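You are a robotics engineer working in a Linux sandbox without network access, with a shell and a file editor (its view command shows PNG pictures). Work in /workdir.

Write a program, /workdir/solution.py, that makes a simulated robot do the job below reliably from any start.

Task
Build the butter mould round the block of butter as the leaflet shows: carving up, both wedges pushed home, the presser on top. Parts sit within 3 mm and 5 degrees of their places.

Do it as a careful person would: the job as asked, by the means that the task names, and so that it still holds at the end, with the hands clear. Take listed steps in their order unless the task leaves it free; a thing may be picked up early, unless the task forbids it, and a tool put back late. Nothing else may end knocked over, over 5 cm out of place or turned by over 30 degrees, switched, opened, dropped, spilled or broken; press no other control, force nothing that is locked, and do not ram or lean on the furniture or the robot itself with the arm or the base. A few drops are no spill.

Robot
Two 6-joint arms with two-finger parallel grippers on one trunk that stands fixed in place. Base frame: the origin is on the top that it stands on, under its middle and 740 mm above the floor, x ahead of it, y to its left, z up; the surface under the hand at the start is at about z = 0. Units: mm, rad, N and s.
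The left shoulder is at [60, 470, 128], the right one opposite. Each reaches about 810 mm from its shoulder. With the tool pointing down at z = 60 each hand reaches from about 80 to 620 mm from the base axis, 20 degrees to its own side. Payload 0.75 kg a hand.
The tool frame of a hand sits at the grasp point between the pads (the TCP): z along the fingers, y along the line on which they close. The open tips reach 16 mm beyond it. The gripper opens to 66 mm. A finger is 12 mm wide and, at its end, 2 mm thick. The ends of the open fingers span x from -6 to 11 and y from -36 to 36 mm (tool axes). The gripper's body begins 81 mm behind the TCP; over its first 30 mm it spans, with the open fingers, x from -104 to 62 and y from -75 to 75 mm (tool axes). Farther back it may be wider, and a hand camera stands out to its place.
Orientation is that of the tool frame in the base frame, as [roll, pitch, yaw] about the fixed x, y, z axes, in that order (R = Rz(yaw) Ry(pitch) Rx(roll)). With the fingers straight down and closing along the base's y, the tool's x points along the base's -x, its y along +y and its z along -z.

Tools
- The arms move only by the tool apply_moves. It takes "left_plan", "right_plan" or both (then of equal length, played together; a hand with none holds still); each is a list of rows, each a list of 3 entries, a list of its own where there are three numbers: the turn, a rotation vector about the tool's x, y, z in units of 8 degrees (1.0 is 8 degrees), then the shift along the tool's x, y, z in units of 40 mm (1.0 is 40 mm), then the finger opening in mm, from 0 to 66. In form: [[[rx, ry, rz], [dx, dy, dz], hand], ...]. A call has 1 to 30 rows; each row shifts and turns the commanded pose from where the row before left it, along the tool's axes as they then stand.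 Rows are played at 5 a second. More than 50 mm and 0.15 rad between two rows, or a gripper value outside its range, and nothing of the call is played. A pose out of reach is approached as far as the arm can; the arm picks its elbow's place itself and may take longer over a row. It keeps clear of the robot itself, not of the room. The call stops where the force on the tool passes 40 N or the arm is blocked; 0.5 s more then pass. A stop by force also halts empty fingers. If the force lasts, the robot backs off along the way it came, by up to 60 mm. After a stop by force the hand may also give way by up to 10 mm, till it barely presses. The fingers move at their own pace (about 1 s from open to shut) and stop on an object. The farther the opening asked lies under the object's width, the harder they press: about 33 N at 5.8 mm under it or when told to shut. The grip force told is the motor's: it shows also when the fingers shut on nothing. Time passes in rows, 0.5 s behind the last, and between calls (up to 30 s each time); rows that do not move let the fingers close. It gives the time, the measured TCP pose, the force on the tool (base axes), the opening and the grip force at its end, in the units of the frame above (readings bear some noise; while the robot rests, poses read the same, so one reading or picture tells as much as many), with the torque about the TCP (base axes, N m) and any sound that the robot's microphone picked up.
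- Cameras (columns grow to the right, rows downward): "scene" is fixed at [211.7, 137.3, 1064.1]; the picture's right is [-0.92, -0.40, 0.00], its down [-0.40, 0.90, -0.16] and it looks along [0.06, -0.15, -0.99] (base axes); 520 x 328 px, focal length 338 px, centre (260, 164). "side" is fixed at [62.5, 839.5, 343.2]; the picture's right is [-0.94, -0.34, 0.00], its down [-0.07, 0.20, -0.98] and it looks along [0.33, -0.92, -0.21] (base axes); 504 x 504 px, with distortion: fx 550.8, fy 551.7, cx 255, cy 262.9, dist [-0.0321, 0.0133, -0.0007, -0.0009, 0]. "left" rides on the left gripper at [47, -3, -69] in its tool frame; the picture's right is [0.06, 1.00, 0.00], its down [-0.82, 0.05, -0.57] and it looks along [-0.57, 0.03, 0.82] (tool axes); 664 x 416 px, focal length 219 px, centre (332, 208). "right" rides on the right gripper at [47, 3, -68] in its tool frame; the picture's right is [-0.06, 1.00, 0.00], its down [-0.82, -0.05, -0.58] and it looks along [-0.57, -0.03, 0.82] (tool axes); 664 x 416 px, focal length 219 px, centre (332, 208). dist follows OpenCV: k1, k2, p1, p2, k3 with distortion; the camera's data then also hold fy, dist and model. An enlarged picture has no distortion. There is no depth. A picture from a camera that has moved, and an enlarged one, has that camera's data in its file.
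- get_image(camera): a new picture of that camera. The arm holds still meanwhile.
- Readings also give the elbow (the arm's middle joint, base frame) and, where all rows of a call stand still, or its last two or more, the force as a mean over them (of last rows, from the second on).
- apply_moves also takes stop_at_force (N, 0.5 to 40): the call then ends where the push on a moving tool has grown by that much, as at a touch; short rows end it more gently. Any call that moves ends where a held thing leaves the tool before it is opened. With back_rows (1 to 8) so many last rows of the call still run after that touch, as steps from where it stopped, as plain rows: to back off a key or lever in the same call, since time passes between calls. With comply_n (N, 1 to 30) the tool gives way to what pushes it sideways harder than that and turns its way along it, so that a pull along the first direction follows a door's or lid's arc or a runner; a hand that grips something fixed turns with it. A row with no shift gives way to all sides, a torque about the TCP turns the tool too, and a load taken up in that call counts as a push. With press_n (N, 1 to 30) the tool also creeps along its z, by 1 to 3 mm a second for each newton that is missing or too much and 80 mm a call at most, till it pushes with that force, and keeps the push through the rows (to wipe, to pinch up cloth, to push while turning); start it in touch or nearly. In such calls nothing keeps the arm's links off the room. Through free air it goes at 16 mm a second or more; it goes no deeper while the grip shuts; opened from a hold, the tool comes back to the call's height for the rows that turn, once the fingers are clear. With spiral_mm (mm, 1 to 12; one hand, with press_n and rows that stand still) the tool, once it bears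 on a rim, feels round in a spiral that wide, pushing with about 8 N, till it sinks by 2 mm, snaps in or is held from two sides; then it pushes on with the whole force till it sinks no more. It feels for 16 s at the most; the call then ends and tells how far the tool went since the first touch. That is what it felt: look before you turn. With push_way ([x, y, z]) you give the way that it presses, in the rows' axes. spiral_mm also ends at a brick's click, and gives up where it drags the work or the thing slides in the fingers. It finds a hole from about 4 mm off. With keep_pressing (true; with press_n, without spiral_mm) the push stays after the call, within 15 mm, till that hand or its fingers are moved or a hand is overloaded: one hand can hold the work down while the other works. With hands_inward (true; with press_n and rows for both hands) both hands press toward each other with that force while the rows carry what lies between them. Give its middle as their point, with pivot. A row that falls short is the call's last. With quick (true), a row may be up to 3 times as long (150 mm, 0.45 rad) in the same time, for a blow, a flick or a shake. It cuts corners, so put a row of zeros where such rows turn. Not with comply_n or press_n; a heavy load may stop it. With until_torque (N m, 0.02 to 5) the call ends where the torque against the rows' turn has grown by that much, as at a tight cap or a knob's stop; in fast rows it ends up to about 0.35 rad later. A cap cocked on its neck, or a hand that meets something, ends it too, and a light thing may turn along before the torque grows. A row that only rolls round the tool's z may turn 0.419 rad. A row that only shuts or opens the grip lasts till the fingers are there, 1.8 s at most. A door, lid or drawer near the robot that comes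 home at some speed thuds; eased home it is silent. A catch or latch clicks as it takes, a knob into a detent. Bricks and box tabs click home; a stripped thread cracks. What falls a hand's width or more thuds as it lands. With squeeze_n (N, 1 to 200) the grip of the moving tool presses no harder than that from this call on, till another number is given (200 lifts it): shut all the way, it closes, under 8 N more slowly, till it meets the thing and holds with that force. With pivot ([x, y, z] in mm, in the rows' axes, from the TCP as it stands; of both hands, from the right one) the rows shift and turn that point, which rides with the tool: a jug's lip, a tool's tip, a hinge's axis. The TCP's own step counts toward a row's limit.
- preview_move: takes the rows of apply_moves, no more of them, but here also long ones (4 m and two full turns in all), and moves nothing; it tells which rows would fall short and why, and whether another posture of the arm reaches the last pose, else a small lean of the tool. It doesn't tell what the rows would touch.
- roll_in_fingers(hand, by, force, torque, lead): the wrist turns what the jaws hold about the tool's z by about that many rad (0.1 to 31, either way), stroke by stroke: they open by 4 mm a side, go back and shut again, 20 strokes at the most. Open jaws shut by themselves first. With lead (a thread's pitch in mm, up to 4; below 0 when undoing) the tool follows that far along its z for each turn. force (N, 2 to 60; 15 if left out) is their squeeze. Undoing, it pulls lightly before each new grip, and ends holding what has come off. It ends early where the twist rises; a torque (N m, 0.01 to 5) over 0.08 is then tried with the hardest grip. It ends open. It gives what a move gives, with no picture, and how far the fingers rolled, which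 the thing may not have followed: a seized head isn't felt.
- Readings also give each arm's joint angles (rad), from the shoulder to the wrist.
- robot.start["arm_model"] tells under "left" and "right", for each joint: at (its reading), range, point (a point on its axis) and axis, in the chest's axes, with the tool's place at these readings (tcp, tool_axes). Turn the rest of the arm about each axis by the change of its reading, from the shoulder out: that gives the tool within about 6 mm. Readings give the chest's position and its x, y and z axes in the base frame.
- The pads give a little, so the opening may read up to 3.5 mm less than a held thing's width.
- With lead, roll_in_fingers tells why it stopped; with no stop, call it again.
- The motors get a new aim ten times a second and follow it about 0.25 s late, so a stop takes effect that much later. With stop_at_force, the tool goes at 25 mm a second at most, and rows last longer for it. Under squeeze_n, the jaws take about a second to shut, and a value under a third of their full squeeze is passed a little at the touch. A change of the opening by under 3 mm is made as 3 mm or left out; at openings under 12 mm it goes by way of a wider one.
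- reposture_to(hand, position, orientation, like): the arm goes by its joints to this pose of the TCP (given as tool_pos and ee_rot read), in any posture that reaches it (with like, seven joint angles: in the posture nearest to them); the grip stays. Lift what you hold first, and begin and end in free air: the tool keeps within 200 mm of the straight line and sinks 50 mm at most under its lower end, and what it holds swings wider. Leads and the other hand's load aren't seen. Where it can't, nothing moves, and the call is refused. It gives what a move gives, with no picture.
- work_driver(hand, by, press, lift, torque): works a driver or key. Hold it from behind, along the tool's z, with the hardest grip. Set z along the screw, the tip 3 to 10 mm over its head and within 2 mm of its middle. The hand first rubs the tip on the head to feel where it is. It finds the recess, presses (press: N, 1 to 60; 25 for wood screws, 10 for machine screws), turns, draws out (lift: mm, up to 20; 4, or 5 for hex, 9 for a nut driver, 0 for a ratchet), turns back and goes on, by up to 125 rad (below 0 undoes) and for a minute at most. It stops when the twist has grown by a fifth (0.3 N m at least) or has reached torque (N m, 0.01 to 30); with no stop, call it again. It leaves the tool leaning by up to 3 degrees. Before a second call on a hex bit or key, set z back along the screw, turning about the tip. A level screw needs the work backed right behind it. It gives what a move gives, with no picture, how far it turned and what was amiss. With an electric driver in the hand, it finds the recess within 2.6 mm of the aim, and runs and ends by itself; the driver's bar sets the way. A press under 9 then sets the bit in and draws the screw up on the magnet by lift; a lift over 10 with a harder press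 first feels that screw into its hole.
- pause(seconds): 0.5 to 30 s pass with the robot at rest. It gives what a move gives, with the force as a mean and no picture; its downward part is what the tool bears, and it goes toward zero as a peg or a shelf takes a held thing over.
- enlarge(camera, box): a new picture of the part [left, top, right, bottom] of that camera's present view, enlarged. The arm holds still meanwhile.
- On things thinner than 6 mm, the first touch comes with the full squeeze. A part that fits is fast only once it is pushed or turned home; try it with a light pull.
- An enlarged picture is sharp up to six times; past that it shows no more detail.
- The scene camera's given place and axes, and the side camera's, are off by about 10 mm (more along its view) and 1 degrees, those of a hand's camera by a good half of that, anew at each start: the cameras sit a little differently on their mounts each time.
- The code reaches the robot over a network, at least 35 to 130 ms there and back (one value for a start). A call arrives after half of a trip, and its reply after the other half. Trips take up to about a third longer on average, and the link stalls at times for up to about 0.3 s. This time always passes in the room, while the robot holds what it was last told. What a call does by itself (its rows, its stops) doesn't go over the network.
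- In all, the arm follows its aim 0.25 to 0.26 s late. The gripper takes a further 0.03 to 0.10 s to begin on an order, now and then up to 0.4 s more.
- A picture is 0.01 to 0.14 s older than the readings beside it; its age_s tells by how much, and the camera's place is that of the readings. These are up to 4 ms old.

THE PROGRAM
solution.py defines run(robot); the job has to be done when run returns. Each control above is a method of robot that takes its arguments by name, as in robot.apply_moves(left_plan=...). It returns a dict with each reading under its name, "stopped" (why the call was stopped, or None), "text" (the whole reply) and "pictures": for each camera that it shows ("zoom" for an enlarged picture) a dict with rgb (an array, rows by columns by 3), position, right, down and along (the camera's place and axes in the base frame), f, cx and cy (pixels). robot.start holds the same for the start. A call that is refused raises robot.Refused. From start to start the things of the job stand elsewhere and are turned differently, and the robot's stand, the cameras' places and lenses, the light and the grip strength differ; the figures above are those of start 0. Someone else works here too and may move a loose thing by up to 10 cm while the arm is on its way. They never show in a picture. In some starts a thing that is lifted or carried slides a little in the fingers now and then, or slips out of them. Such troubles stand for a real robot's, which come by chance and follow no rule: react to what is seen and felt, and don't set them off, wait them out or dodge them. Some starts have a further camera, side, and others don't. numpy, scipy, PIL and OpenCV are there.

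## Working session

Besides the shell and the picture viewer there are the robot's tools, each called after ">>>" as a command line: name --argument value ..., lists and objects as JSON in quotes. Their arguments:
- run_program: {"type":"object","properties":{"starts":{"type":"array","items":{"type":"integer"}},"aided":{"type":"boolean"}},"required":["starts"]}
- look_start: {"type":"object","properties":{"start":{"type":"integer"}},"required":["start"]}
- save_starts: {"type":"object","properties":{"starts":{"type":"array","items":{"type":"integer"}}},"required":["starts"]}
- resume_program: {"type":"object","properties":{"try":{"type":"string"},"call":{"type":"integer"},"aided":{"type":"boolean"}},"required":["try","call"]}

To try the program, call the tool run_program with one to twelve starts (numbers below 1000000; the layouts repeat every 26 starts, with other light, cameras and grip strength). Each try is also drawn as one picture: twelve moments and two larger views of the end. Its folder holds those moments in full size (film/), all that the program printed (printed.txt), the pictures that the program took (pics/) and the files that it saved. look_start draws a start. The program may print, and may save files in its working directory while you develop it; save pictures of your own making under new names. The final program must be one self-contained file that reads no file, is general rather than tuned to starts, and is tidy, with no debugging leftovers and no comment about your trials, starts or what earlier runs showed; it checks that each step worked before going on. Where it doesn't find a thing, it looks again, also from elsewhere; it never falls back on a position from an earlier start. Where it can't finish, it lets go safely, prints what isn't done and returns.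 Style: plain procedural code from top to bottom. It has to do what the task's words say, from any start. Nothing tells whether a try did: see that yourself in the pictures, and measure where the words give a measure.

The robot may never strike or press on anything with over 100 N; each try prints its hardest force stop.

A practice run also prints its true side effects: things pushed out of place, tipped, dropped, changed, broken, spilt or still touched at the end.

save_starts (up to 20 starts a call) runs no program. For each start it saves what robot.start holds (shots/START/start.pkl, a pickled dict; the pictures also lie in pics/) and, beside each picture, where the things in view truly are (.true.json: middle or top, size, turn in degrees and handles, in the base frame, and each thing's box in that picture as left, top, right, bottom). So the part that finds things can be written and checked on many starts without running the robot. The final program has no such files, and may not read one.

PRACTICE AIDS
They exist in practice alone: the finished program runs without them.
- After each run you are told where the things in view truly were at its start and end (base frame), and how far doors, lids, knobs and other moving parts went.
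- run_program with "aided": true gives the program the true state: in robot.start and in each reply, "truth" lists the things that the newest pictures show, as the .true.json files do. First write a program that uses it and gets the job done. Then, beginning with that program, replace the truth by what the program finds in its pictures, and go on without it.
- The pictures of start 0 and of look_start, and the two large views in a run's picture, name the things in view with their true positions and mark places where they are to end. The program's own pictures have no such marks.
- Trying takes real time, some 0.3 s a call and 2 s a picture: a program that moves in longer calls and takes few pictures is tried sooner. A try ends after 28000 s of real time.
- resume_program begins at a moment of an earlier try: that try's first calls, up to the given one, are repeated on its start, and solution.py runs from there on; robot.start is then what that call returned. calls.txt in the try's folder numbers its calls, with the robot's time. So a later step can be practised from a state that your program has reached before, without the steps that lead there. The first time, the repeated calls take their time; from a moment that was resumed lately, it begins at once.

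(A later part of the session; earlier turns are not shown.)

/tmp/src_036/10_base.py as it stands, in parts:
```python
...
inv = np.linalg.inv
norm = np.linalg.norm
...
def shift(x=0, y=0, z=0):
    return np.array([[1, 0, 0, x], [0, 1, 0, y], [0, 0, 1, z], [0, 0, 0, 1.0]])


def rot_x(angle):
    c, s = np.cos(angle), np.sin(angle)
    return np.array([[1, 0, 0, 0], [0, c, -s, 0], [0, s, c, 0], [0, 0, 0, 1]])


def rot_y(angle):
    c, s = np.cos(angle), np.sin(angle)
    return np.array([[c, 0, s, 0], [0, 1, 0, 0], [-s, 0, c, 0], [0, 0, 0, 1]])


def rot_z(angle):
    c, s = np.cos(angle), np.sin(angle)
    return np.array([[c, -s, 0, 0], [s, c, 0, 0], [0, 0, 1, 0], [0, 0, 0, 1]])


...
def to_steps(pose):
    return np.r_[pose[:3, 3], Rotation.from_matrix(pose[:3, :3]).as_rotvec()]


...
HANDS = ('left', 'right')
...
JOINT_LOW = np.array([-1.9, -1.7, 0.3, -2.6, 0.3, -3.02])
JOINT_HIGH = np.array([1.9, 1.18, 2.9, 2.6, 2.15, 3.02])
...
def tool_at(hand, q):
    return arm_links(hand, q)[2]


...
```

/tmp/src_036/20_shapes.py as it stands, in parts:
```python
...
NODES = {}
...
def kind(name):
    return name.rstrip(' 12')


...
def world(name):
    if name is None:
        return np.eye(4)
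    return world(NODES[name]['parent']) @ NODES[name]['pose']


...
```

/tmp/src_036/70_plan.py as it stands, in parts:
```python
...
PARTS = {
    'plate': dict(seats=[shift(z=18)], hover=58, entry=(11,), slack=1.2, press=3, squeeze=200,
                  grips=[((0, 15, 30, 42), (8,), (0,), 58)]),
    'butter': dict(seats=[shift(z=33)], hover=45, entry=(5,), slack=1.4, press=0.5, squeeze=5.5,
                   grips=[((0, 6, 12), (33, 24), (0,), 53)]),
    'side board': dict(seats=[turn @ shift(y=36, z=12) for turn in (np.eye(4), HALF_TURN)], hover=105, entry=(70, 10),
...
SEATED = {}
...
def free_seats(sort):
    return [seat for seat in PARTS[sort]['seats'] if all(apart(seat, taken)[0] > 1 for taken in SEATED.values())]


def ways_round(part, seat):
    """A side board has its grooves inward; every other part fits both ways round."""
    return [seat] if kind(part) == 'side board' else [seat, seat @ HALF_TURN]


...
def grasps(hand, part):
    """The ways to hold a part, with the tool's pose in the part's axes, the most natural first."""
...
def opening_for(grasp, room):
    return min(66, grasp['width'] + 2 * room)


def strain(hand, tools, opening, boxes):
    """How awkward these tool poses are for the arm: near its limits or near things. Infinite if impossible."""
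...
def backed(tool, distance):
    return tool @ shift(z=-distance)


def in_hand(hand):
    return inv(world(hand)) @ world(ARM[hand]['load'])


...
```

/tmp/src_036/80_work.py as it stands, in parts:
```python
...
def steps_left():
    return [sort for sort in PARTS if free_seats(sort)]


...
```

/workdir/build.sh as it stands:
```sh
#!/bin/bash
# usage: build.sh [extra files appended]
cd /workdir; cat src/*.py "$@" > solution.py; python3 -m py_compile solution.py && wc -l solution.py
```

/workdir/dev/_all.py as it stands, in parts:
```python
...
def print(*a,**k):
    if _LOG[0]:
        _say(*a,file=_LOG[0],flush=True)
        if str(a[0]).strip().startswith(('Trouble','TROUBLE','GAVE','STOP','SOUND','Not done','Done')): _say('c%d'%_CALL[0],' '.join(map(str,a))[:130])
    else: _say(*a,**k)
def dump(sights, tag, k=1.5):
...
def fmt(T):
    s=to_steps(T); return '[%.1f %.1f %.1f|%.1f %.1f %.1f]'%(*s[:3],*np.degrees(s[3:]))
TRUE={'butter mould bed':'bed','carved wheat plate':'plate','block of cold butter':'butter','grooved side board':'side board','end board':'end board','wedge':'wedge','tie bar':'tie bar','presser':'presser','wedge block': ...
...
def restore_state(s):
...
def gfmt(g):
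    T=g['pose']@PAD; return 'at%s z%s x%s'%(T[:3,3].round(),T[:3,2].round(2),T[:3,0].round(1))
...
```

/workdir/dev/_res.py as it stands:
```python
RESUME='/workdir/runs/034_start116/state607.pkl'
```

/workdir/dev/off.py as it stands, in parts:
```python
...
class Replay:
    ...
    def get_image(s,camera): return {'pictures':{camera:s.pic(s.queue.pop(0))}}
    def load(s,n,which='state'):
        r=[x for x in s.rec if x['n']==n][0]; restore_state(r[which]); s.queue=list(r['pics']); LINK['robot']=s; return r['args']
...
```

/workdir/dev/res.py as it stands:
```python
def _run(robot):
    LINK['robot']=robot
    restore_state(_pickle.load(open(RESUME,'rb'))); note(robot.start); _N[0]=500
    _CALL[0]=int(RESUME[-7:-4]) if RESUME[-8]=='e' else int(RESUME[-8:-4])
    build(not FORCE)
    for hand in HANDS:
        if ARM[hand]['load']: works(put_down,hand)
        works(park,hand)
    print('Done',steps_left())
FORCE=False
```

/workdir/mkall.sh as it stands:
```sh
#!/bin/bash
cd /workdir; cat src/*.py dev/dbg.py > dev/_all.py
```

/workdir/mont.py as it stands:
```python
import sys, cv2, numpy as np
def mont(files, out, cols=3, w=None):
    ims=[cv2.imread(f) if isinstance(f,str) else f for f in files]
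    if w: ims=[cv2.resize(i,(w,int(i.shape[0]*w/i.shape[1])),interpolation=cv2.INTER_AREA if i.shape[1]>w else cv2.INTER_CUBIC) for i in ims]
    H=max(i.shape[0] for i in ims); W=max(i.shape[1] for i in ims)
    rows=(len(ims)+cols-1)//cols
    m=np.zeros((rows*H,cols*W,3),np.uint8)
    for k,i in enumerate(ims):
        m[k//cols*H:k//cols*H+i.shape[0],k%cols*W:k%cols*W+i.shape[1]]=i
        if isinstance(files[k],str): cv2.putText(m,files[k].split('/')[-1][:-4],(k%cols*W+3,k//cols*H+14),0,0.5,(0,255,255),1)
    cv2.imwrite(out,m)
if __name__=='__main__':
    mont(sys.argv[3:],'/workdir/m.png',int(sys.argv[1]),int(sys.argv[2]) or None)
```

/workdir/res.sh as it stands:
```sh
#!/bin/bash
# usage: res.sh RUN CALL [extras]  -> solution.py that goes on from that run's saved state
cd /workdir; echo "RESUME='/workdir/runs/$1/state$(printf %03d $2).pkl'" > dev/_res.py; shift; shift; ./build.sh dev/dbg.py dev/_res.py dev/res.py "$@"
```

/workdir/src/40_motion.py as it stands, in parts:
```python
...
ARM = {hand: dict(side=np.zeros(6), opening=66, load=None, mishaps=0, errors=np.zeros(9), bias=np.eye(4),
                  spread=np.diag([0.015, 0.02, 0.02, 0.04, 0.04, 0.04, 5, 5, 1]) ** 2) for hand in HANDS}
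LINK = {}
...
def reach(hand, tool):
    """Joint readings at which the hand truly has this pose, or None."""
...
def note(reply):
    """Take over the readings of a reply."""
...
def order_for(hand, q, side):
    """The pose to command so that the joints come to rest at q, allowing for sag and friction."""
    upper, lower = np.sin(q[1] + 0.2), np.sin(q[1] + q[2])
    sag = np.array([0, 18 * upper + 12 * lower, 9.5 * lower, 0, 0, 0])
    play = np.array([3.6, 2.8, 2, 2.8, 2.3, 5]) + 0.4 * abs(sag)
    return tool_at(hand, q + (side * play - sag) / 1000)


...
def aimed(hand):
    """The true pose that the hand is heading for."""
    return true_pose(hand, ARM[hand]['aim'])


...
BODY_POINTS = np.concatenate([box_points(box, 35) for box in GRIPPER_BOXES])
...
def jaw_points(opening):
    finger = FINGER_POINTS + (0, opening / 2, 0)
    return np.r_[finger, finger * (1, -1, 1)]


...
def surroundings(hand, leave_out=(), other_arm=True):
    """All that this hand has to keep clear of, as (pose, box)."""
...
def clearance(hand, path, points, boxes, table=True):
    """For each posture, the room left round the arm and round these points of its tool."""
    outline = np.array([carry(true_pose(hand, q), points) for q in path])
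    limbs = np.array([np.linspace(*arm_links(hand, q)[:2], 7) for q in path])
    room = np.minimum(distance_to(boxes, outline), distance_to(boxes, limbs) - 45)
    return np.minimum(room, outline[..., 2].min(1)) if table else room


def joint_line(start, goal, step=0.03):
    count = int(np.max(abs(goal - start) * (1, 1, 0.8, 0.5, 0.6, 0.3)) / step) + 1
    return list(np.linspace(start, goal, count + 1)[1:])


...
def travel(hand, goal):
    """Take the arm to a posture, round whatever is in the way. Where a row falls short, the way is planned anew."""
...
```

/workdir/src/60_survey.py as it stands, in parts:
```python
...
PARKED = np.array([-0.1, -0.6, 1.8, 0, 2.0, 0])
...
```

```bash
cd /workdir; grep -E "PLAN|Trouble|ROUTE|SHORT|STOP|FAILED" runs/037_start182/log.txt | cut -c1-200; echo; grep -n -A14 "PLAN.*end board" runs/037_start194/log.txt | cut -c1-330 | head -24
```

```text
PLAN c28 plate right 2.0 at[30. -0.  8.] z[-0.3 -0.  -0.9] x[ 0.9 -0.  -0.3] 2s
PLAN c69 butter left 0.6 at[-0.  0. 33.] z[ 0.3  0.  -0.9] x[-0.9 -0.  -0.3] 11s
PLAN c102 side board 2 left 1.5 at[ 0. -0. 72.] z[-0.3 -0.  -0.9] x[ 0.9  0.  -0.3] 2s
PLAN c159 side board 1 right 3.7 at[22.  0. 72.] z[-0.5 -0.  -0.9] x[ 0.9  0.  -0.5] FROM at[ 0.  0. 72.] z[ 0.5 -0.  -0.9] x[ 0.9 -0.   0.5] [200.0 0.0 110.0|-0.0 -0.0 -120.0] 6s
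PLAN c192 side board 1 left 3.0 at[-22.   0.  72.] z[ 0.5 -0.  -0.9] x[0.9 0.  0.5] FROM at[22. -0. 73.] z[-0.5  0.  -0.9] x[ 0.9 -0.  -0.5] [200.0 0.0 110.0|-0.0 -0.0 -120.0] 0s
PLAN c209 side board 1 right 2.7 at[ 0.  0. 72.] z[-0.5 -0.  -0.9] x[ 0.9  0.  -0.5] FROM at[-23.   0.  71.] z[ 0.5  0.  -0.9] x[ 0.9 -0.   0.5] [200.0 0.0 110.0|-0.0 -0.0 -120.0] 1s
PLAN c231 side board 1 left 3.5 at[-22.   0.  72.] z[ 0.6 -0.  -0.8] x[0.8 0.  0.6] FROM at[-1.  0. 73.] z[-0.5 -0.  -0.9] x[ 0.9  0.  -0.5] [200.0 0.0 110.0|-0.0 -0.0 -120.0] 1s
PLAN c247 side board 1 right 2.6 at[22.  0. 72.] z[-0.3 -0.  -0.9] x[ 0.9  0.  -0.3] FROM at[-22.  -0.  71.] z[ 0.6 -0.  -0.8] x[ 0.8 -0.   0.6] [200.0 0.0 110.0|-0.0 -0.0 -120.0] 1s
PLAN c265 side board 1 left 4.0 at[ 0.  0. 72.] z[ 0.8 -0.  -0.6] x[0.6 0.  0.8] FROM at[24.  0. 70.] z[-0.3  0.  -0.9] x[ 0.9 -0.  -0.3] [200.0 0.0 110.0|-0.0 -0.0 -120.0] 1s
PLAN c281 side board 1 right 2.6 at[22.  0. 72.] z[-0.3 -0.  -0.9] x[ 0.9  0.  -0.3] FROM at[-0.  0. 71.] z[ 0.8  0.  -0.7] x[0.6 0.  0.8] [200.0 0.0 110.0|-0.0 -0.0 -120.0] 1s
PLAN c299 side board 1 left 3.5 at[-22.   0.  72.] z[ 0.6 -0.  -0.8] x[0.8 0.  0.6] FROM at[22.  0. 71.] z[-0.3  0.  -0.9] x[ 0.9  0.  -0.3] [200.0 0.0 110.0|-0.0 -0.0 -120.0] 1s
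PLAN c316 side board 1 right 2.6 at[22.  0. 72.] z[-0.3 -0.  -0.9] x[ 0.9  0.  -0.3] FROM at[-22.   0.  72.] z[ 0.6 -0.  -0.8] x[0.8 0.  0.6] [200.0 0.0 110.0|-0.0 -0.0 -120.0] 1s
PLAN c334 side board 1 left 3.5 at[-22.   0.  72.] z[ 0.6 -0.  -0.8] x[0.8 0.  0.6] FROM at[21.  0. 72.] z[-0.3  0.  -0.9] x[ 0.9  0.  -0.3] [200.0 0.0 110.0|-0.0 -0.0 -120.0] 1s
PLAN c354 side board 1 right 2.3 at[ 0.  0. 72.] z[-0.3 -0.  -0.9] x[ 0.9  0.  -0.3] FROM at[-22.  -0.  69.] z[ 0.7 -0.  -0.8] x[0.8 0.  0.6] [200.0 0.0 110.0|-0.0 -0.0 -120.0] 2s
  ROUTE left None 3.2s
Trouble: no clear way for the left hand
PLAN c433 butter left 0.9 at[ 0.  0. 33.] z[ 0.3  0.  -0.9] x[-0.9  0.  -0.3] 8s
PLAN c475 side board 2 left 1.4 at[-22.   0.  72.] z[ 0.3  0.  -0.9] x[-0.9  0.  -0.3] 21s

62:PLAN c238 end board 1 right 3.2 at[-22.  -0.  68.] z[-0.6 -0.  -0.8] x[ 0.8  0.  -0.6] 2s
63-  look033 c243  0.92 v0.92 r[0.3 0.4 -0.2|-0.1 -0.2 0.0] go
64-  look034 c246  0.94 v0.89 go 1.6-0 0.6+0
65-  look035 c249  0.93 v0.84 go 2.5-1 1.2+1
66-  look036 c259  0.84 v0.95,0.91 r[0.4 -0.9 0.4|0.0 -0.1 -0.0] l[0.9 -0.9 0.2|0.1 0.0 0.1] g[0.9 0.1 1.0|0.0 -3.3 0.2] go 2.2+1 1.1-0 2.5-4
67-  look037 c262  0.86 v0.96,0.94 go 0.9-0
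68-      misfit 0.9 0.6 [0.9 0.1 0.5|0.0 0.1 -0.1]
69-    WIGGLE [5.  7.2 0.9]
70-  look038 c273  0.82 v0.94,0.95 go 1.7+1 1.7+0 1.1+0 1.9+5 0.4+1 1.5+4 0.1+0 1.0+6
71-      misfit 2.1 46.1 [-1.7 1.0 45.8|0.7 0.5 0.3]
72-      misfit 1.8 49.1 [-0.5 1.7 48.9|0.9 0.2 0.2]
73-Trouble: the right hand met something
74-Trouble: the right hand cannot reach that far
75-Trouble: the right hand cannot reach that far
76-Trouble: the right hand cannot reach that far
```

```bash
cd /workdir; ./mkall.sh; cat > /tmp/p3.py <<'EOF'
exec(open('/workdir/dev/off.py').read())
VERB[0]=0
run,c=sys.argv[1].split(':')
restore_state(pickle.load(open(f'/workdir/runs/{run}/state{int(c):03d}.pkl','rb')))
sort=steps_left()[0]; part=[name for name in NODES if kind(name) == sort and name not in SEATED][0]
print(part,{h:(np.degrees(ARM[h]['errors'][:6]),ARM[h]['errors'][6:]) for h in HANDS})
for seat in free_seats(sort):
  print('seat',fmt(world('bed')@seat))
  for hand in HANDS:
    boxes=surroundings(hand,[part],False); hover=PARTS[sort]['hover']; rows=[]
    for g in grasps(hand,part):
        for way in ways_round(part,seat):
            tool=world('bed')@way@g['pose']; tools=[tool, backed(tool, 30), shift(z=hover / 2) @ tool, shift(z=hover) @ tool]
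            path=[reach(hand,t) for t in tools]
            if any(q is None for q in path): continue
            op=opening_for(g,4)
            rj=clearance(hand, path, jaw_points(op), boxes, False).min()+2; rb=clearance(hand, path, BODY_POINTS, boxes).min()-8
            st=min(q[2] for q in path); lim=min(np.minimum(JOINT_HIGH - q, q - JOINT_LOW).min() for q in path)
            rows.append((strain(hand,tools,op,boxes)+g['cost'],-st,gfmt(g),'jaw %.1f body %.1f q2 %.2f lim %.2f ptp %.2f'%(rj,rb,st,lim,np.ptp(path,axis=0).max())))
    rows.sort(key=lambda r:r[:2]); print(hand,len(rows),sum(r[0]<99 for r in rows))
    for r in rows[:6]: print('   %.1f'%r[0],*r[2:])
EOF
python3 /tmp/p3.py 037_start182:159; python3 /tmp/p3.py 037_start182:102
```

```text
side board 1 {'left': (array([ 0.4, -0.1, -0.2, -0.7, -0.2,  0.2]), array([ 1.9, -0.5,  0.2])), 'right': (array([-0.5, -0.1,  0.2,  0.8, -0.1, -2.8]), array([-0.8,  1.2, -0. ]))}
seat [423.8 2.5 12.0|-0.0 0.0 -59.5]
left 32 0
   inf at[-44.   0.  72.] z[ 0.6 -0.  -0.8] x[0.8 0.  0.6] jaw 2.1 body 35.1 q2 1.58 lim 0.08 ptp 0.31
   inf at[-44.   0.  72.] z[ 0.6  0.  -0.8] x[-0.8  0.  -0.6] jaw 2.2 body 36.7 q2 1.55 lim 0.10 ptp 0.31
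   inf at[-22.   0.  72.] z[ 0.6 -0.  -0.8] x[0.8 0.  0.6] jaw 2.1 body 21.8 q2 1.48 lim 0.11 ptp 0.30
   inf at[-22.   0.  72.] z[ 0.6  0.  -0.8] x[-0.8  0.  -0.6] jaw 2.2 body 21.2 q2 1.44 lim 0.14 ptp 0.30
   inf at[-44.   0.  72.] z[ 0.5 -0.  -0.9] x[0.9 0.  0.5] jaw 2.5 body 38.9 q2 1.38 lim 0.10 ptp 0.31
   inf at[ 0.  0. 72.] z[ 0.6 -0.  -0.8] x[0.8 0.  0.6] jaw 2.1 body 9.5 q2 1.37 lim 0.13 ptp 0.30
right 17 0
   inf at[44.  0. 72.] z[-0.8  0.  -0.6] x[-0.6  0.   0.8] jaw 1.8 body 6.9 q2 0.70 lim 0.35 ptp 0.27
   inf at[22.  0. 72.] z[-0.8  0.  -0.6] x[-0.6  0.   0.8] jaw 1.8 body 4.3 q2 0.69 lim 0.35 ptp 0.27
   inf at[44.  0. 72.] z[-0.8 -0.  -0.6] x[ 0.6  0.  -0.8] jaw 1.9 body 30.9 q2 0.68 lim 0.36 ptp 0.29
   inf at[ 0.  0. 72.] z[-0.8  0.  -0.6] x[-0.6  0.   0.8] jaw 1.8 body 2.0 q2 0.67 lim 0.34 ptp 0.28
   inf at[22.  0. 72.] z[-0.8 -0.  -0.6] x[ 0.6  0.  -0.8] jaw 1.9 body 18.5 q2 0.66 lim 0.35 ptp 0.29
   inf at[ 0.  0. 72.] z[-0.8 -0.  -0.6] x[ 0.6  0.  -0.8] jaw 1.9 body 3.2 q2 0.64 lim 0.34 ptp 0.30
side board 1 {'left': (array([ 0.3, -0.1, -0.2, -0.7, -0.3,  0.2]), array([ 1.7, -0.5,  0.2])), 'right': (array([-0.5, -0.1,  0.2,  0.7, -0.2, -2.8]), array([-0.8,  1. , -0. ]))}
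seat [423.4 2.4 12.0|-0.0 0.0 -59.5]
left 32 11
   1.4 at[-22.   0.  72.] z[ 0.3  0.  -0.9] x[-0.9  0.  -0.3] jaw 4.7 body 76.1 q2 0.94 lim 0.63 ptp 0.33
   1.6 at[ 0.  0. 72.] z[ 0.3  0.  -0.9] x[-0.9  0.  -0.3] jaw 4.6 body 68.7 q2 0.74 lim 0.44 ptp 0.37
   1.7 at[ 0.  0. 72.] z[ 0.5  0.  -0.9] x[-0.9  0.  -0.5] jaw 4.1 body 59.6 q2 1.08 lim 0.46 ptp 0.32
   1.9 at[-22.   0.  72.] z[ 0.5  0.  -0.9] x[-0.9  0.  -0.5] jaw 4.1 body 70.1 q2 1.22 lim 0.41 ptp 0.31
   2.0 at[22.  0. 72.] z[ 0.5  0.  -0.9] x[-0.9  0.  -0.5] jaw 4.1 body 49.2 q2 0.92 lim 0.52 ptp 0.34
   2.0 at[-44.   0.  72.] z[ 0.2  0.  -1. ] x[-1.   0.  -0.2] jaw 5.4 body 88.3 q2 0.77 lim 0.47 ptp 0.37
right 17 0
   inf at[44.  0. 72.] z[-0.8  0.  -0.6] x[-0.6  0.   0.8] jaw 3.3 body 6.6 q2 0.70 lim 0.35 ptp 0.27
   inf at[22.  0. 72.] z[-0.8  0.  -0.6] x[-0.6  0.   0.8] jaw 3.3 body 4.1 q2 0.69 lim 0.35 ptp 0.28
   inf at[44.  0. 72.] z[-0.8 -0.  -0.6] x[ 0.6  0.  -0.8] jaw 3.4 body 30.8 q2 0.68 lim 0.36 ptp 0.29
   inf at[ 0.  0. 72.] z[-0.8  0.  -0.6] x[-0.6  0.   0.8] jaw 3.4 body 5.2 q2 0.67 lim 0.34 ptp 0.28
   inf at[22.  0. 72.] z[-0.8 -0.  -0.6] x[ 0.6  0.  -0.8] jaw 3.4 body 44.1 q2 0.66 lim 0.35 ptp 0.29
   inf at[ 0.  0. 72.] z[-0.8 -0.  -0.6] x[ 0.6  0.  -0.8] jaw 3.4 body 43.2 q2 0.64 lim 0.34 ptp 0.30
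seat [361.3 -34.2 12.0|0.0 0.0 120.5]
left 16 5
   1.5 at[ 0.  0. 72.] z[-0.3 -0.  -0.9] x[ 0.9  0.  -0.3] jaw 4.3 body 68.4 q2 0.79 lim 0.49 ptp 0.35
   1.5 at[22.  0. 72.] z[-0.3 -0.  -0.9] x[ 0.9  0.  -0.3] jaw 4.3 body 75.7 q2 0.98 lim 0.65 ptp 0.33
   1.9 at[44.  0. 72.] z[-0.2 -0.  -1. ] x[ 1.   0.  -0.2] jaw 5.0 body 88.0 q2 0.83 lim 0.53 ptp 0.35
   2.2 at[44.  0. 72.] z[-0.3 -0.  -0.9] x[ 0.9  0.  -0.3] jaw 4.3 body 85.6 q2 1.14 lim 0.63 ptp 0.32
   2.3 at[22.  0. 72.] z[-0.2 -0.  -1. ] x[ 1.   0.  -0.2] jaw 5.0 body 81.8 q2 0.56 lim 0.26 ptp 0.45
   inf at[44.  0. 72.] z[-0.6 -0.  -0.8] x[ 0.8  0.  -0.6] jaw 3.4 body 80.8 q2 1.58 lim 0.06 ptp 0.32
right 63 28
   1.1 at[ 0.  0. 72.] z[ 0.2 -0.  -1. ] x[1.  0.  0.2] jaw 4.9 body 85.5 q2 0.78 lim 0.45 ptp 0.36
   1.2 at[-22.   0.  72.] z[ 0.2 -0.  -1. ] x[1.  0.  0.2] jaw 4.9 body 86.5 q2 0.85 lim 0.48 ptp 0.34
   1.2 at[ 0.  0. 72.] z[ 0.2  0.  -1. ] x[-1.   0.  -0.2] jaw 5.0 body 78.0 q2 0.75 lim 0.44 ptp 0.37
   1.2 at[-22.   0.  72.] z[ 0.2  0.  -1. ] x[-1.   0.  -0.2] jaw 4.9 body 81.7 q2 0.82 lim 0.47 ptp 0.35
   1.3 at[ 0.  0. 72.] z[ 0.3 -0.  -0.9] x[0.9 0.  0.3] jaw 4.2 body 63.8 q2 0.93 lim 0.58 ptp 0.31
   1.3 at[ 0.  0. 72.] z[ 0.3  0.  -0.9] x[-0.9  0.  -0.3] jaw 4.3 body 68.5 q2 0.90 lim 0.57 ptp 0.32
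```

```bash
cd /workdir; for s in 182 185 186 190 191; do echo == $s; awk '/^PLAN.*butter/{f=1} /^PLAN.*side/{if(f)exit} f' runs/037_start$s/log.txt | grep misfit | tail -5 | cut -c7-80; done; python3 mont.py 1 1300 runs/037_start194/d038.jpg
```

```text
== 182
misfit 0.9 0.9 [0.6 0.6 0.5|-0.3 0.3 0.1]
misfit 1.1 0.7 [-0.2 1.1 0.4|-0.4 0.1 -0.0]
misfit 1.2 0.3 [-0.2 1.1 0.0|-0.4 -0.1 -0.1]
== 185
misfit 0.4 2.6 [-0.1 0.1 2.4|0.1 -0.2 -0.2]
misfit 2.8 5.4 [2.4 -1.2 4.4|-0.0 -1.0 -0.2]
misfit 1.3 0.9 [-0.3 1.0 0.1|0.3 -0.7 -0.2]
misfit 0.9 1.2 [-0.9 0.2 0.6|0.4 -0.4 -0.0]
misfit 1.4 0.7 [-1.3 -0.2 -0.4|-0.2 0.3 -0.1]
== 186
misfit 0.5 1.2 [-0.3 0.2 0.7|0.1 0.5 0.1]
misfit 1.0 1.4 [-0.8 -0.5 0.8|0.1 0.6 -0.1]
misfit 1.8 0.4 [-0.8 -1.5 -0.2|-0.3 -0.0 -0.1]
== 190
misfit 4.3 2.8 [-3.4 -2.5 -2.5|0.2 0.2 -0.1]
misfit 2.1 0.8 [2.0 0.2 0.0|0.6 -0.5 -0.0]
misfit 0.9 2.1 [0.8 -0.3 1.8|0.4 -0.1 -0.1]
misfit 0.4 0.8 [0.3 -0.0 0.5|0.4 -0.2 0.2]
misfit 0.3 0.2 [-0.0 -0.2 0.1|0.0 -0.1 0.1]
== 191
misfit 2.3 3.5 [-1.6 1.6 2.3|0.4 1.0 0.0]
misfit 4.2 1.9 [0.3 -3.9 -1.0|-0.7 0.6 0.3]
misfit 1.1 2.2 [-0.4 0.9 0.9|0.8 0.9 0.1]
misfit 0.3 0.1 [-0.3 -0.1 0.0|-0.1 -0.0 -0.0]
misfit 0.5 0.1 [-0.3 -0.2 -0.1|-0.0 -0.0 -0.1]
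```

View /workdir/m.png

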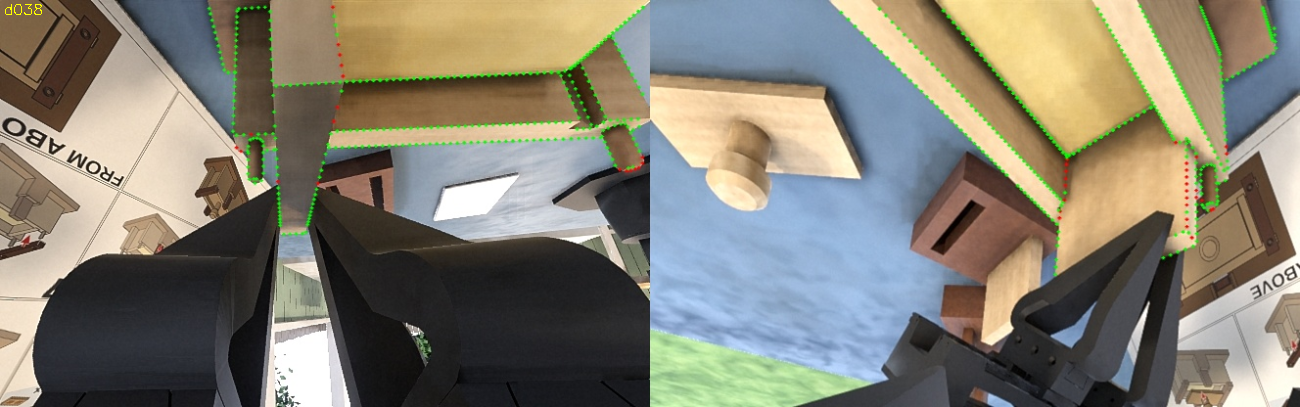

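```bash
cd /workdir; sed -n '262,282p' runs/037_start194/calls.txt | tr '\n' ';'; ls runs/037_start194/film runs/037_start194/pics | tail -22 | tr '\n' ' '
```

```text
262 371.9 s enlarge;263 373.6 s apply_moves;264 374.5 s apply_moves;265 375.5 s apply_moves;266 376.9 s apply_moves;267 381.7 s apply_moves;268 383.1 s apply_moves;269 384.4 s apply_moves;270 385.8 s apply_moves;271 387.2 s apply_moves;272 387.2 s enlarge;273 387.3 s enlarge;274 389.1 s apply_moves;275 391.0 s apply_moves;276 392.0 s apply_moves;277 392.9 s apply_moves;278 393.9 s apply_moves;279 398.0 s apply_moves;280 404.7 s apply_moves;281 409.6 s apply_moves;282 411.0 s apply_moves;270_zoom.json 270_zoom.png 271_zoom.json 271_zoom.png 277_zoom.json 277_zoom.png 280_zoom.json 280_zoom.png 283_zoom.json 283_zoom.png 293_zoom.json 293_zoom.png 294_zoom.json 294_zoom.png 296_zoom.json 296_zoom.png 297_zoom.json 297_zoom.png 308_zoom.json 308_zoom.png 309_zoom.json 309_zoom.png 
```

View /workdir/runs/037_start194/film.png

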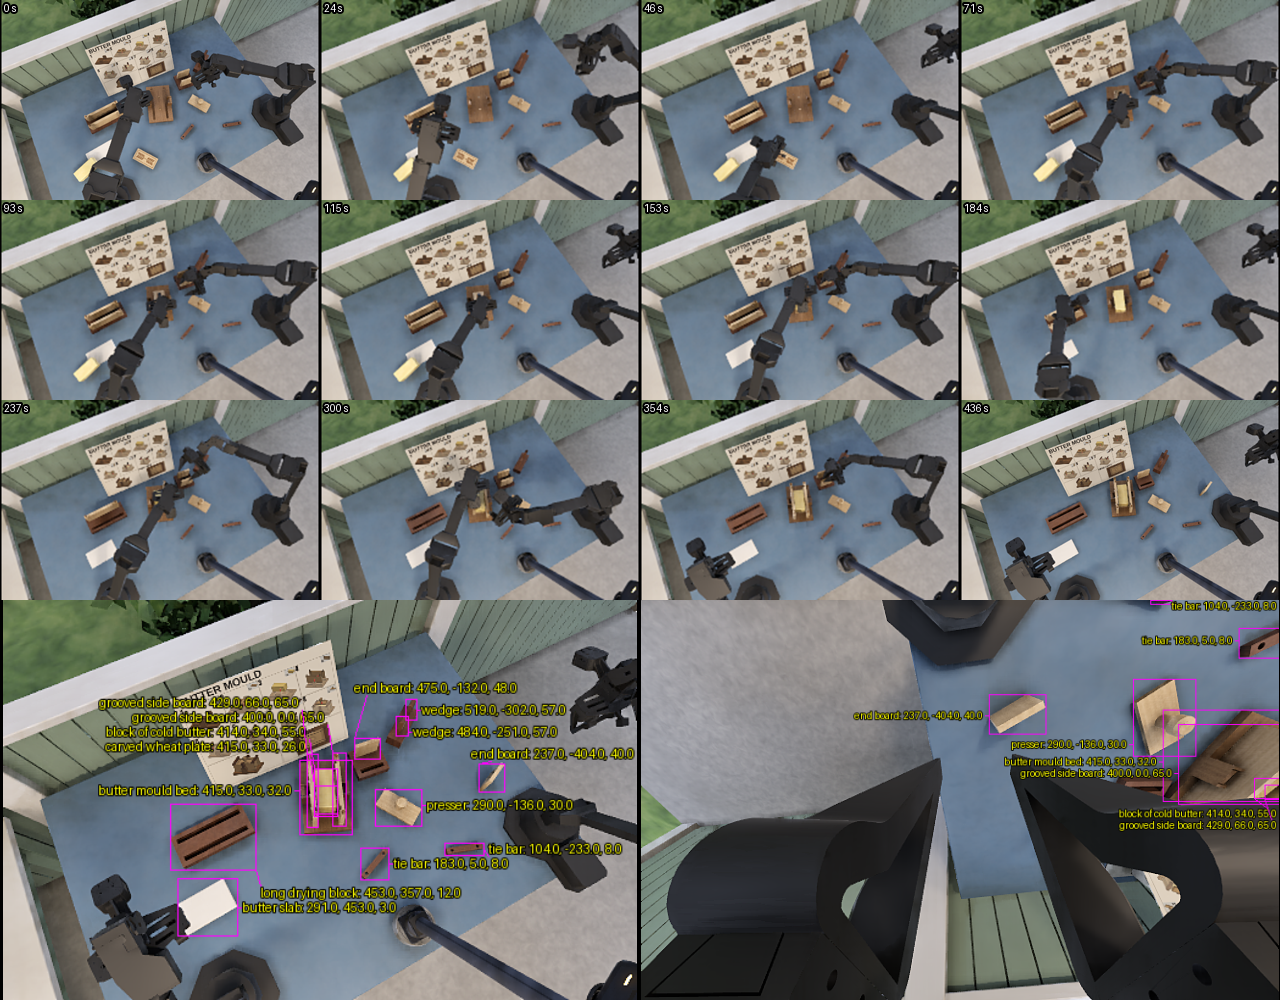

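```bash
cd /workdir; cat > dev/trace.py <<'EOF'
# log each move of a loaded hand near the bed, with the truth
_drive=drive
def drive(hand,path,*a,**k):
    r=_drive(hand,path,*a,**k); p=ARM[hand]['load']
    if p and norm((world(p)-world('bed'))[:2,3])<110:
        B=inv(world('bed')); t=LINK['robot'].get_image(camera='scene').get('truth',[])
        tr=[(TRUE.get(x['name'])[:4],x['centre'],x['tilt']) for x in t if TRUE.get(x['name']) in ('bed',kind(p)) and norm(np.array(x['centre'])[:2]-world('bed')[:2,3])<110]
        print('   MOVE c%d'%_CALL[0],'aim',fmt(B@aimed(hand)@in_hand(hand))[:-1].split('|')[0],'miss',fmt(inv(aimed(hand)@in_hand(hand))@world(p)),'F',ARM[hand]['force'],'q2 %.2f'%ARM[hand]['q'][2],*tr)
    return r
_steps_left=steps_left
def steps_left(): return [s for s in _steps_left() if s==UPTO and len(free_seats(s))>LEFT]
EOF
echo "UPTO='end board'; LEFT=1" > dev/_x.py; ./res.sh 037_start194 238 dev/trace.py dev/_x.py
```

```text
2212 solution.py
```

>>> resume_program --try "037_start194" --call 238 --aided true

```text
start 194: the program ran to its end; ended at 482 s after 177 calls; force stops 0; side effects: none; picture: runs/038_start194/film.png
truly, at the start (base frame, mm): butter mould bed middle [392.0, 65.0, 32.0], turned 158.0 degrees; carved wheat plate middle [163.0, 267.0, 8.0], turned -145.0 degrees; block of cold butter middle [251.0, 543.0, 27.0], turned 106.0 degrees; grooved side board middle [429.0, 356.0, 61.0], turned -89.0 degrees; grooved side board middle [481.0, 357.0, 61.0], turned -89.0 degrees; end board middle [425.0, -125.0, 48.0], turned -7.0 degrees; end board middle [476.0, -132.0, 48.0], turned -7.0 degrees; wedge middle [484.0, -251.0, 57.0], turned -56.0 degrees; tie bar middle [183.0, 5.0, 8.0], turned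 -159.0 degrees; wedge middle [519.0, -302.0, 57.0], turned -56.0 degrees; tie bar middle [104.0, -233.0, 8.0], turned -19.0 degrees; presser middle [290.0, -136.0, 30.0], turned -150.0 degrees; short drying block middle [450.0, -128.0, 12.0], turned -97.0 degrees; long drying block middle [455.0, 356.0, 12.0], turned -89.0 degrees; wedge block middle [501.0, -276.0, 18.0], turned -56.0 degrees; leaflet middle [653.0, 86.0, 133.0], turned -92.0 degrees
truly, at the end (base frame, mm): butter mould bed middle [395.0, 64.0, 32.0], turned 159.0 degrees; carved wheat plate middle [396.0, 64.0, 26.0], turned -21.0 degrees; block of cold butter middle [395.0, 65.0, 55.0], turned -21.0 degrees; grooved side board middle [382.0, 30.0, 65.0], turned 159.0 degrees; grooved side board middle [408.0, 98.0, 65.0], turned -21.0 degrees; end board middle [456.0, 41.0, 58.0], turned -21.0 degrees; end board middle [475.0, -132.0, 48.0], turned -7.0 degrees; wedge middle [484.0, -251.0, 57.0], turned -56.0 degrees; tie bar middle [183.0, 5.0, 8.0], turned -159.0 degrees; wedge middle [519.0, -302.0, 57.0], turned -56.0 degrees; tie bar middle [104.0, -233.0, 8.0], turned -19.0 degrees; presser middle [290.0, -136.0, 30.0], turned -150.0 degrees; butter slab middle [291.0, 453.0, 3.0], turned -87.0 degrees; long drying block middle [453.0, 357.0, 12.0], turned -89.0 degrees
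c415 Done []
real 197 s, cpu 8 s seated 5 looks 515
```

```bash
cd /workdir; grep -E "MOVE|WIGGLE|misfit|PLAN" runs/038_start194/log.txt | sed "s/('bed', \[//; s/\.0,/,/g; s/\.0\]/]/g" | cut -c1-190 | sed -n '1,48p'
```

```text
PLAN c238 end board 1 right 3.2 at[-22.  -0.  68.] z[-0.6 -0.  -0.8] x[ 0.8  0.  -0.6] 1s
   MOVE c256 aim [65.3 0.7 128.0 miss [0.3 1.5 -0.6|0.2 0.1 0] F [-5.1 -6.4 -3.4] q2 0.65 395, 64, 32], 0) ('end ', [459, 40, 165], 3)
   MOVE c262 aim [65.0 0.4 101.0 miss [0.5 -0.8 2.3|-0.1 0.1 -0.4] F [-5.8 -6.  -2.6] q2 0.63 395, 64, 32], 0) ('end ', [455, 40, 143], 0)
   MOVE c264 aim [65.0 0.4 101.0 miss [-0.6 0.0 -2.0|-0.1 0.1 -0.4] F [1.7 1.2 1. ] q2 0.64 395, 64, 32], 0) ('end ', [456, 42, 140], 0)
   MOVE c266 aim [65.0 0.4 101.0 miss [-0.0 -1.3 -0.9|0.2 -0.3 0.4] F [-4.7 -5.5 -1.5] q2 0.62 395, 64, 32], 0) ('end ', [455, 41, 141], 0)
   MOVE c268 aim [65.0 0.4 101.0 miss [0.4 -1.5 0.5|0.2 -0.4 0.4] F [-5.2 -6.2 -2. ] q2 0.61 395, 64, 32], 0) ('end ', [455, 41, 142], 0)
   MOVE c270 aim [65.0 0.4 101.0 miss [-2.3 1.6 1.0|0.8 0.2 0.3] F [-3.  -3.5 -1.6] q2 0.61 395, 64, 32], 0) ('end ', [458, 42, 143], 1)
   MOVE c272 aim [65.0 0.4 101.0 miss [1.1 -0.4 1.2|0.2 -0.6 -0.1] F [-6.2 -7.3 -2.7] q2 0.60 395, 64, 32], 0) ('end ', [455, 40, 143], 1)
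      misfit 1.3 1.9 [1.3 0.3 1.7|0.2 -0.3 -0.1]
   MOVE c276 aim [65.7 0.1 93.7 miss [0.6 -0.4 1.1|0.2 -0.4 -0] F [6.4 8.1 1.9] q2 0.65 395, 64, 32], 0) ('end ', [456, 40, 135], 0)
   MOVE c278 aim [65.6 0.1 85.8 miss [0.6 -0.3 0.3|0.2 -0.5 -0.1] F [6.8 8.2 1.3] q2 0.69 395, 64, 32], 0) ('end ', [456, 41, 127], 0)
   MOVE c280 aim [65.6 0.1 77.9 miss [0.4 -0.2 2.8|0.2 -0.1 -0.2] F [6.  7.5 0.8] q2 0.73 395, 64, 32], 0) ('end ', [455, 40, 120], 0)
   MOVE c282 aim [65.5 0.1 70.1 miss [0.8 0.3 2.6|0.2 -0.2 -0.3] F [6.3 7.2 0. ] q2 0.76 395, 64, 32], 0) ('end ', [455, 40, 113], 0)
   MOVE c284 aim [65.4 0.1 62.2 miss [1.0 0.1 3.7|0.1 -0.3 -0.4] F [ 5.1  5.2 -0.4] q2 0.78 395, 64, 32], 0) ('end ', [455, 40, 106], 0)
   MOVE c286 aim [65.4 0.1 54.7 miss [0.4 0.5 3.7|0.3 -0.1 -0.2] F [4.7 6.3 0.4] q2 0.81 395, 64, 32], 0) ('end ', [455, 41, 98], 0)
   MOVE c288 aim [65.3 0.0 46.5 miss [0.0 0.1 5.2|0.3 -0.0 0] F [-0.1 -0.1  1.9] q2 0.83 395, 64, 32], 0) ('end ', [455, 41, 91], 0)
    WIGGLE [-0.1 -0.1  1.9]
   MOVE c290 aim [65.4 0.0 47.6 miss [2.0 0.8 2.2|0.2 -0.6 0] F [-4.3 -6.3 -1. ] q2 0.83 395, 64, 32], 0) ('end ', [455, 40, 89], 0)
   MOVE c292 aim [65.3 0.0 41.1 miss [2.7 0.2 -4.2|0.1 -0.6 -0] F [2.7 3.5 0.1] q2 0.87 395, 64, 32], 0) ('end ', [455, 39, 77], 0)
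   MOVE c294 aim [65.3 0.0 41.1 miss [2.9 -0.1 -3.7|0.0 -0.6 -0.1] F [-5.1 -4.8 -0.8] q2 0.87 395, 64, 32], 0) ('end ', [455, 39, 77], 0)
   MOVE c296 aim [65.3 0.0 41.1 miss [1.1 0.5 -0.9|0.1 -0.2 -0.1] F [-5.1 -6.6 -0.8] q2 0.86 395, 64, 32], 0) ('end ', [455, 40, 80], 0)
   MOVE c298 aim [65.2 0.0 34.6 miss [-1.3 0.7 4.6|0.1 0.4 -0.4] F [-0.1 -1.3  2.5] q2 0.87 395, 64, 32], 0) ('end ', [456, 42, 79], 0)
   MOVE c300 aim [65.2 0.0 28.0 miss [-1.4 0.8 6.6|0.1 0.5 -0.6] F [-1.7 -1.6  3. ] q2 0.88 395, 64, 32], 0) ('end ', [456, 42, 74], 0)
      misfit 1.6 16.9 [-1.4 0.6 16.9|0.1 -0.0 -0.4]
   MOVE c304 aim [66.1 1.2 37.9 miss [-1.3 -0.7 2.2|-0.1 0.3 -0.1] F [ 5.4  6.8 -1.1] q2 0.87 395, 64, 32], 0) ('end ', [457, 42, 80], 0)
      misfit 2.7 22.3 [-2.6 0.4 22.1|-0.1 0.2 -0.5]
   MOVE c306 aim [65.2 1.7 101.0 miss [-0.4 1.0 1.0|0.1 0.3 -0.6] F [-5.4 -6.6 -3.4] q2 0.65 395, 64, 32], 0) ('end ', [457, 42, 142], 0)
   MOVE c308 aim [65.2 1.7 101.0 miss [-1.1 -0.3 -0.6|-0.1 0.3 -0.3] F [-0.3 -0.8  0.6] q2 0.64 395, 64, 32], 0) ('end ', [456, 43, 141], 0)
   MOVE c310 aim [65.2 1.7 101.0 miss [1.0 -1.1 -5.3|-0.2 -0.4 0.1] F [-4.5 -3.9 -2.4] q2 0.66 395, 64, 32], 0) ('end ', [455, 41, 135], 0)
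   MOVE c312 aim [65.2 1.7 101.0 miss [-0.5 0.0 3.3|0.3 0.5 0.1] F [ 3.5  4.6 -1. ] q2 0.65 395, 64, 32], 0) ('end ', [456, 42, 144], 1)
   MOVE c314 aim [65.2 1.7 101.0 miss [-1.8 -0.0 2.9|0.4 0.8 0.3] F [-2.9 -1.7 -0.4] q2 0.65 395, 64, 32], 0) ('end ', [456, 43, 144], 1)
   MOVE c316 aim [65.2 1.7 101.0 miss [-0.2 0.2 -2.8|0.4 0.3 0.3] F [2.2 2.8 1.1] q2 0.67 395, 64, 32], 0) ('end ', [456, 42, 138], 1)
      misfit 0.9 2.7 [-0.9 0.2 -2.6|0.4 0.1 0.2]
   MOVE c320 aim [65.1 0.2 101.0 miss [-0.2 -0.0 -2.9|0.3 -0.0 0.2] F [ 1.3  2.2 -2.2] q2 0.67 395, 64, 32], 0) ('end ', [456, 41, 138], 0)
   MOVE c322 aim [65.1 0.2 101.0 miss [-1.0 -0.2 3.2|0.4 0.6 0.2] F [6.1 7.5 1.3] q2 0.67 395, 64, 32], 0) ('end ', [456, 41, 143], 1)
   MOVE c324 aim [65.1 0.2 101.0 miss [0.7 0.2 2.6|0.5 0.3 0.6] F [ 0.8  0.7 -1.7] q2 0.67 395, 64, 32], 0) ('end ', [454, 41, 143], 1)
   MOVE c326 aim [65.1 0.2 101.0 miss [-1.5 -0.0 -1.2|0.2 0.5 0.4] F [-0.9 -2.   0.2] q2 0.68 395, 64, 32], 0) ('end ', [455, 43, 139], 1)
   MOVE c328 aim [65.1 0.2 101.0 miss [1.6 0.5 -1.3|0.3 -0.5 0.5] F [-5.2 -7.  -2.8] q2 0.65 395, 64, 32], 0) ('end ', [455, 40, 140], 1)
   MOVE c330 aim [65.1 0.2 101.0 miss [-2.6 1.1 0.8|0.1 0.6 -0.3] F [2.6 2.7 0.9] q2 0.66 395, 64, 32], 0) ('end ', [457, 43, 141], 1)
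      misfit 2.5 0.8 [-2.5 0.1 -0.4|0.1 0.6 -0.3]
   MOVE c334 aim [65.1 0.1 101.0 miss [-1.2 -1.8 -1.6|-0.3 0.3 -0.2] F [1.9 2.6 0. ] q2 0.66 395, 64, 32], 0) ('end ', [456, 42, 140], 0)
   MOVE c336 aim [65.1 0.1 101.0 miss [1.8 1.1 -2.4|0.1 -0.4 -0.2] F [-3.3 -3.8 -2. ] q2 0.65 395, 64, 32], 0) ('end ', [456, 40, 140], 0)
   MOVE c338 aim [65.1 0.1 101.0 miss [0.0 0.1 -1.0|-0.1 0.1 -0.2] F [0.1 0.1 0. ] q2 0.65 395, 64, 32], 0) ('end ', [456, 41, 141], 0)
      misfit 0.3 0.2 [-0.2 -0.2 -0.1|-0.1 0.3 -0.1]
   MOVE c342 aim [64.8 0.2 94.0 miss [-0.0 0.4 4.5|0.2 0.5 0] F [ 0.3  0.2 -1.4] q2 0.69 395, 64, 32], 0) ('end ', [456, 41, 138], 1)
   MOVE c344 aim [64.8 0.2 86.1 miss [-1.6 0.9 10.4|0.3 0.9 -0] F [3.8 6.1 1.8] q2 0.70 395, 64, 32], 0) ('end ', [457, 42, 137], 1)
    WIGGLE [3.8 6.1 1.8]
   MOVE c346 aim [65.7 1.8 92.5 miss [-0.1 -2.1 2.2|0.0 0.4 0.2] F [-3.5 -4.6 -1.8] q2 0.74 395, 64, 32], 0) ('end ', [455, 42, 134], 1)
```

```bash
cd /workdir; grep -n -B7 -A4 Trouble runs/037_start185/log.txt | cut -c1-250; echo; grep -n -B5 -A4 Trouble runs/037_start187/log.txt | cut -c1-250
```

```text
110-  look063 c425  0.95 v0.95,0.92 go 2.3+0
111-      misfit 1.0 0.5 [0.7 -0.6 0.2|-0.4 -0.4 0.1]
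112-PLAN c425 wedge 1 right 0.9 at[ 0. -0. 87.] z[-0.  -0.3 -0.9] x[-0.  -0.9  0.3] 1s
113-  look064 c429  0.60 v0.77 / 0.60 v0.77 / 0.60 v0.77 / 0.60 v0.77 / 0.60 v0.77 / 0.60 v0.77 r[0.8 -0.4 0.5|0.2 -0.1 0.1] go
114-  look065 c433  0.66 v0.83 / 0.66 v0.83 go 1.4+2 1.5-2 0.9-2
115-  look066 c435  0.80 v0.88 go 1.4-0
116-  look067 c446  0.79 v0.92,0.89 r[-0.2 0.1 -0.0|-0.3 -0.1 -0.0] l[0.2 -0.1 1.1|0.2 -0.1 -0.1] g[0.2 0.0 -1.4|0.4 -2.8 -0.0] go 1.6+1 0.7-1 2.4-2
117:Trouble: the right hand met something
118-SEARCH scene camera 2 missing [] ('tie bar 2', '[190.2 -206.0 -0.0|0.0 -0.0 -119.8]') ('slab', '[206.6 286.0 -0.0|-0.0 -0.0 -107.6]')
119-PLAN c462 wedge 1 right 0.4 at[-0. -1. 86.] z[-0.  -0.4 -0.9] x[ 0.  -0.9  0.4] 0s
120-  look068 c468  0.80 v0.87,0.92 r[-0.7 0.3 0.4|-0.2 -0.1 -0.1] l[0.1 -0.3 -0.4|0.1 -0.1 -0.1] g[0.6 0.1 -1.7|0.3 -0.3 0.0] go 2.8-5 1.4-11 2.2-12
121-  look069 c472  0.81 v0.89,0.91 go 1.8+3 0.9-2
--
123-  look070 c485  0.80 v0.90,0.90 go 1.7+0 1.0-2 1.2-1 1.0+0 0.7-1 1.1+2 1.1+3 2.1-4 2.6-2 2.0+2 0.7+2
124-      misfit 0.6 1.4 [0.5 0.3 1.3|-0.1 0.4 0.4]
125-  look071 c495  0.66 v0.87,0.88 / 0.71 v0.89,0.88 go 0.8+0 1.1+1 1.7+2 0.9+2 0.9+3 1.4+1 0.7+2 0.9+3
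126-      misfit 4.5 1.7 [-2.0 4.0 1.0|2.2 1.2 0.3]
127-  look072 c500  0.70 v0.87,0.87 / 0.72 v0.87,0.87 go 3.4+17 1.4+3
128-  look073 c505  0.72 v0.91,0.87 go 1.9-2
129-      misfit 7.2 1.3 [-3.3 6.3 0.1|4.3 1.6 0.4]
130:Trouble: the wedge does not sit right
131-SEARCH scene camera 1 missing [] ('tie bar 2', '[190.2 -206.0 -0.0|0.0 -0.0 -119.8]')
132-PLAN c517 wedge 1 right 1.1 at[ 0.  0. 87.] z[ 0.  -0.5 -0.9] x[ 0.   0.9 -0.5] 1s
133-  look074 c520  0.66 v0.94 / 0.64 v0.95 / 0.66 v0.94 / 0.66 v0.94 r[0.2 0.1 0.3|-0.0 0.1 -0.0] go
134-  look075 c523  0.71 v0.95 / 0.71 v0.95 go 2.7+1 1.1-1

16-PLAN c74 butter left 0.3 at[ 0. -0. 33.] z[ 0. -0. -1.] x[ 1.  0. -0.] 18s
17-  look007 c80  0.97 v0.97 l[0.1 0.3 1.0|-0.1 0.2 -0.0] go
18-  look008 c82  0.97 v0.97 go 0.3-0
19-  look009 c84  0.86 v0.86 go 0.7+2
20-  SHORT 85 left  row 1 (row 1: the arm would meet the robot's body; short by 7.0 mm and 0.017 rad)
21:Trouble: the left hand met something
22-SEARCH scene camera 3 missing ['butter', 'slab'] ('tie bar 2', '[149.9 -129.8 0.0|0.0 0.0 -105.4]')
23-SEARCH left camera 2 missing ['butter'] ('slab', '[268.7 471.0 -0.0|-0.0 0.0 -100.2]')
24-SEARCH right camera 1 missing ['butter']
25-SEARCH left camera 1 missing [] ('butter', '[225.6 492.6 3.0|2.8 -1.8 -132.1]')
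26-PLAN c126 butter left 0.3 at[ 0.  0. 33.] z[ 0.2  0.  -1. ] x[-1.   0.  -0.2] 7s
27-  look010 c130  0.89 v0.89 l[0.5 -0.3 0.1|0.1 0.0 -0.0] go 1.4+8 3.2-2
28-  look011 c132  0.95 v0.95 go 1.4-1
29-  look012 c135  0.98 v0.98 go 1.8+2 0.9+0
30-  SHORT 136 left  row 1 (row 1: the arm would meet the robot's body; short by 6.0 mm and 0.0 rad)
31:Trouble: the left hand met something
32-LOSTAT butter [225.4 492.0 3.6|6.1 -4.4 -131.9] from [225.6 492.6 3.0|2.8 -1.8 -132.1]
33-SEARCH scene camera 1 missing [] ('tie bar 2', '[150.1 -129.9 0.0|0.0 0.0 -106.2]')
34-LOCATE c165 butter 0.62 3 [226.  491.3  33.5] yaw 49 tilt 11 z 5..62 5s TRUTH [226.0, 490.0, 28.0] -132.0 6 [0.0, 55.0]
35-LOCATE c188 butter 0.72 4 [225.8 493.7  29. ] yaw -133 tilt 4 z 3..55 7s TRUTH [226.0, 490.0, 28.0] -132.0 6 [0.0, 55.0]
```

```bash
cd /workdir; cat > dev/exp_prev.py <<'EOF'
def run(robot):
    LINK['robot']=robot; note(robot.start); out=[]; rng=np.random.default_rng(1)
    for h in HANDS: ARM[h]['aim']=ARM[h]['q']
    travel('right',PARKED)
    hand='left'; drive(hand,joint_line(ARM[hand]['q'],np.array([0.1,-0.5,2.2,0,1.45,0])))
    cur=order_for(hand,ARM[hand]['aim'],ARM[hand]['side'])
    while len(out)<900:
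        r=rng.uniform(130,240); b=rng.uniform(-1.3,0.7); z=rng.uniform(15,110); lean=rng.uniform(0,0.6)*rng.random(); lb=rng.uniform(0,6.3)
        T=shift(60+r*np.cos(b),470+r*np.sin(b),z)@rot_z(lb)@rot_y(lean)@rot_z(rng.uniform(0,6.3))@rot_x(np.pi)
        q=reach(hand,T); q2=reach(hand,shift(z=60)@T)
        if q is None or q2 is None: continue
        op=float(rng.choice([30,66])); rows=[]; a=cur
        for P in [tool_at(hand,x) for x in np.linspace(ARM[hand]['q'],q2,5)[1:]]+[T]:
            s=to_steps(inv(a)@P); rows.append([(s[3:]/np.radians(8)).tolist(),(s[:3]/40).tolist(),op]); a=P
        try: rep=robot.preview_move(left_plan=rows); out.append((T,q,op,rep['text']))
        except robot.Refused as e: out.append((T,q,op,'REFUSED '+str(e)))
    import pickle; pickle.dump(out,open('prev.pkl','wb'))
EOF
./build.sh dev/exp_prev.py
```

```text
2071 solution.py
```

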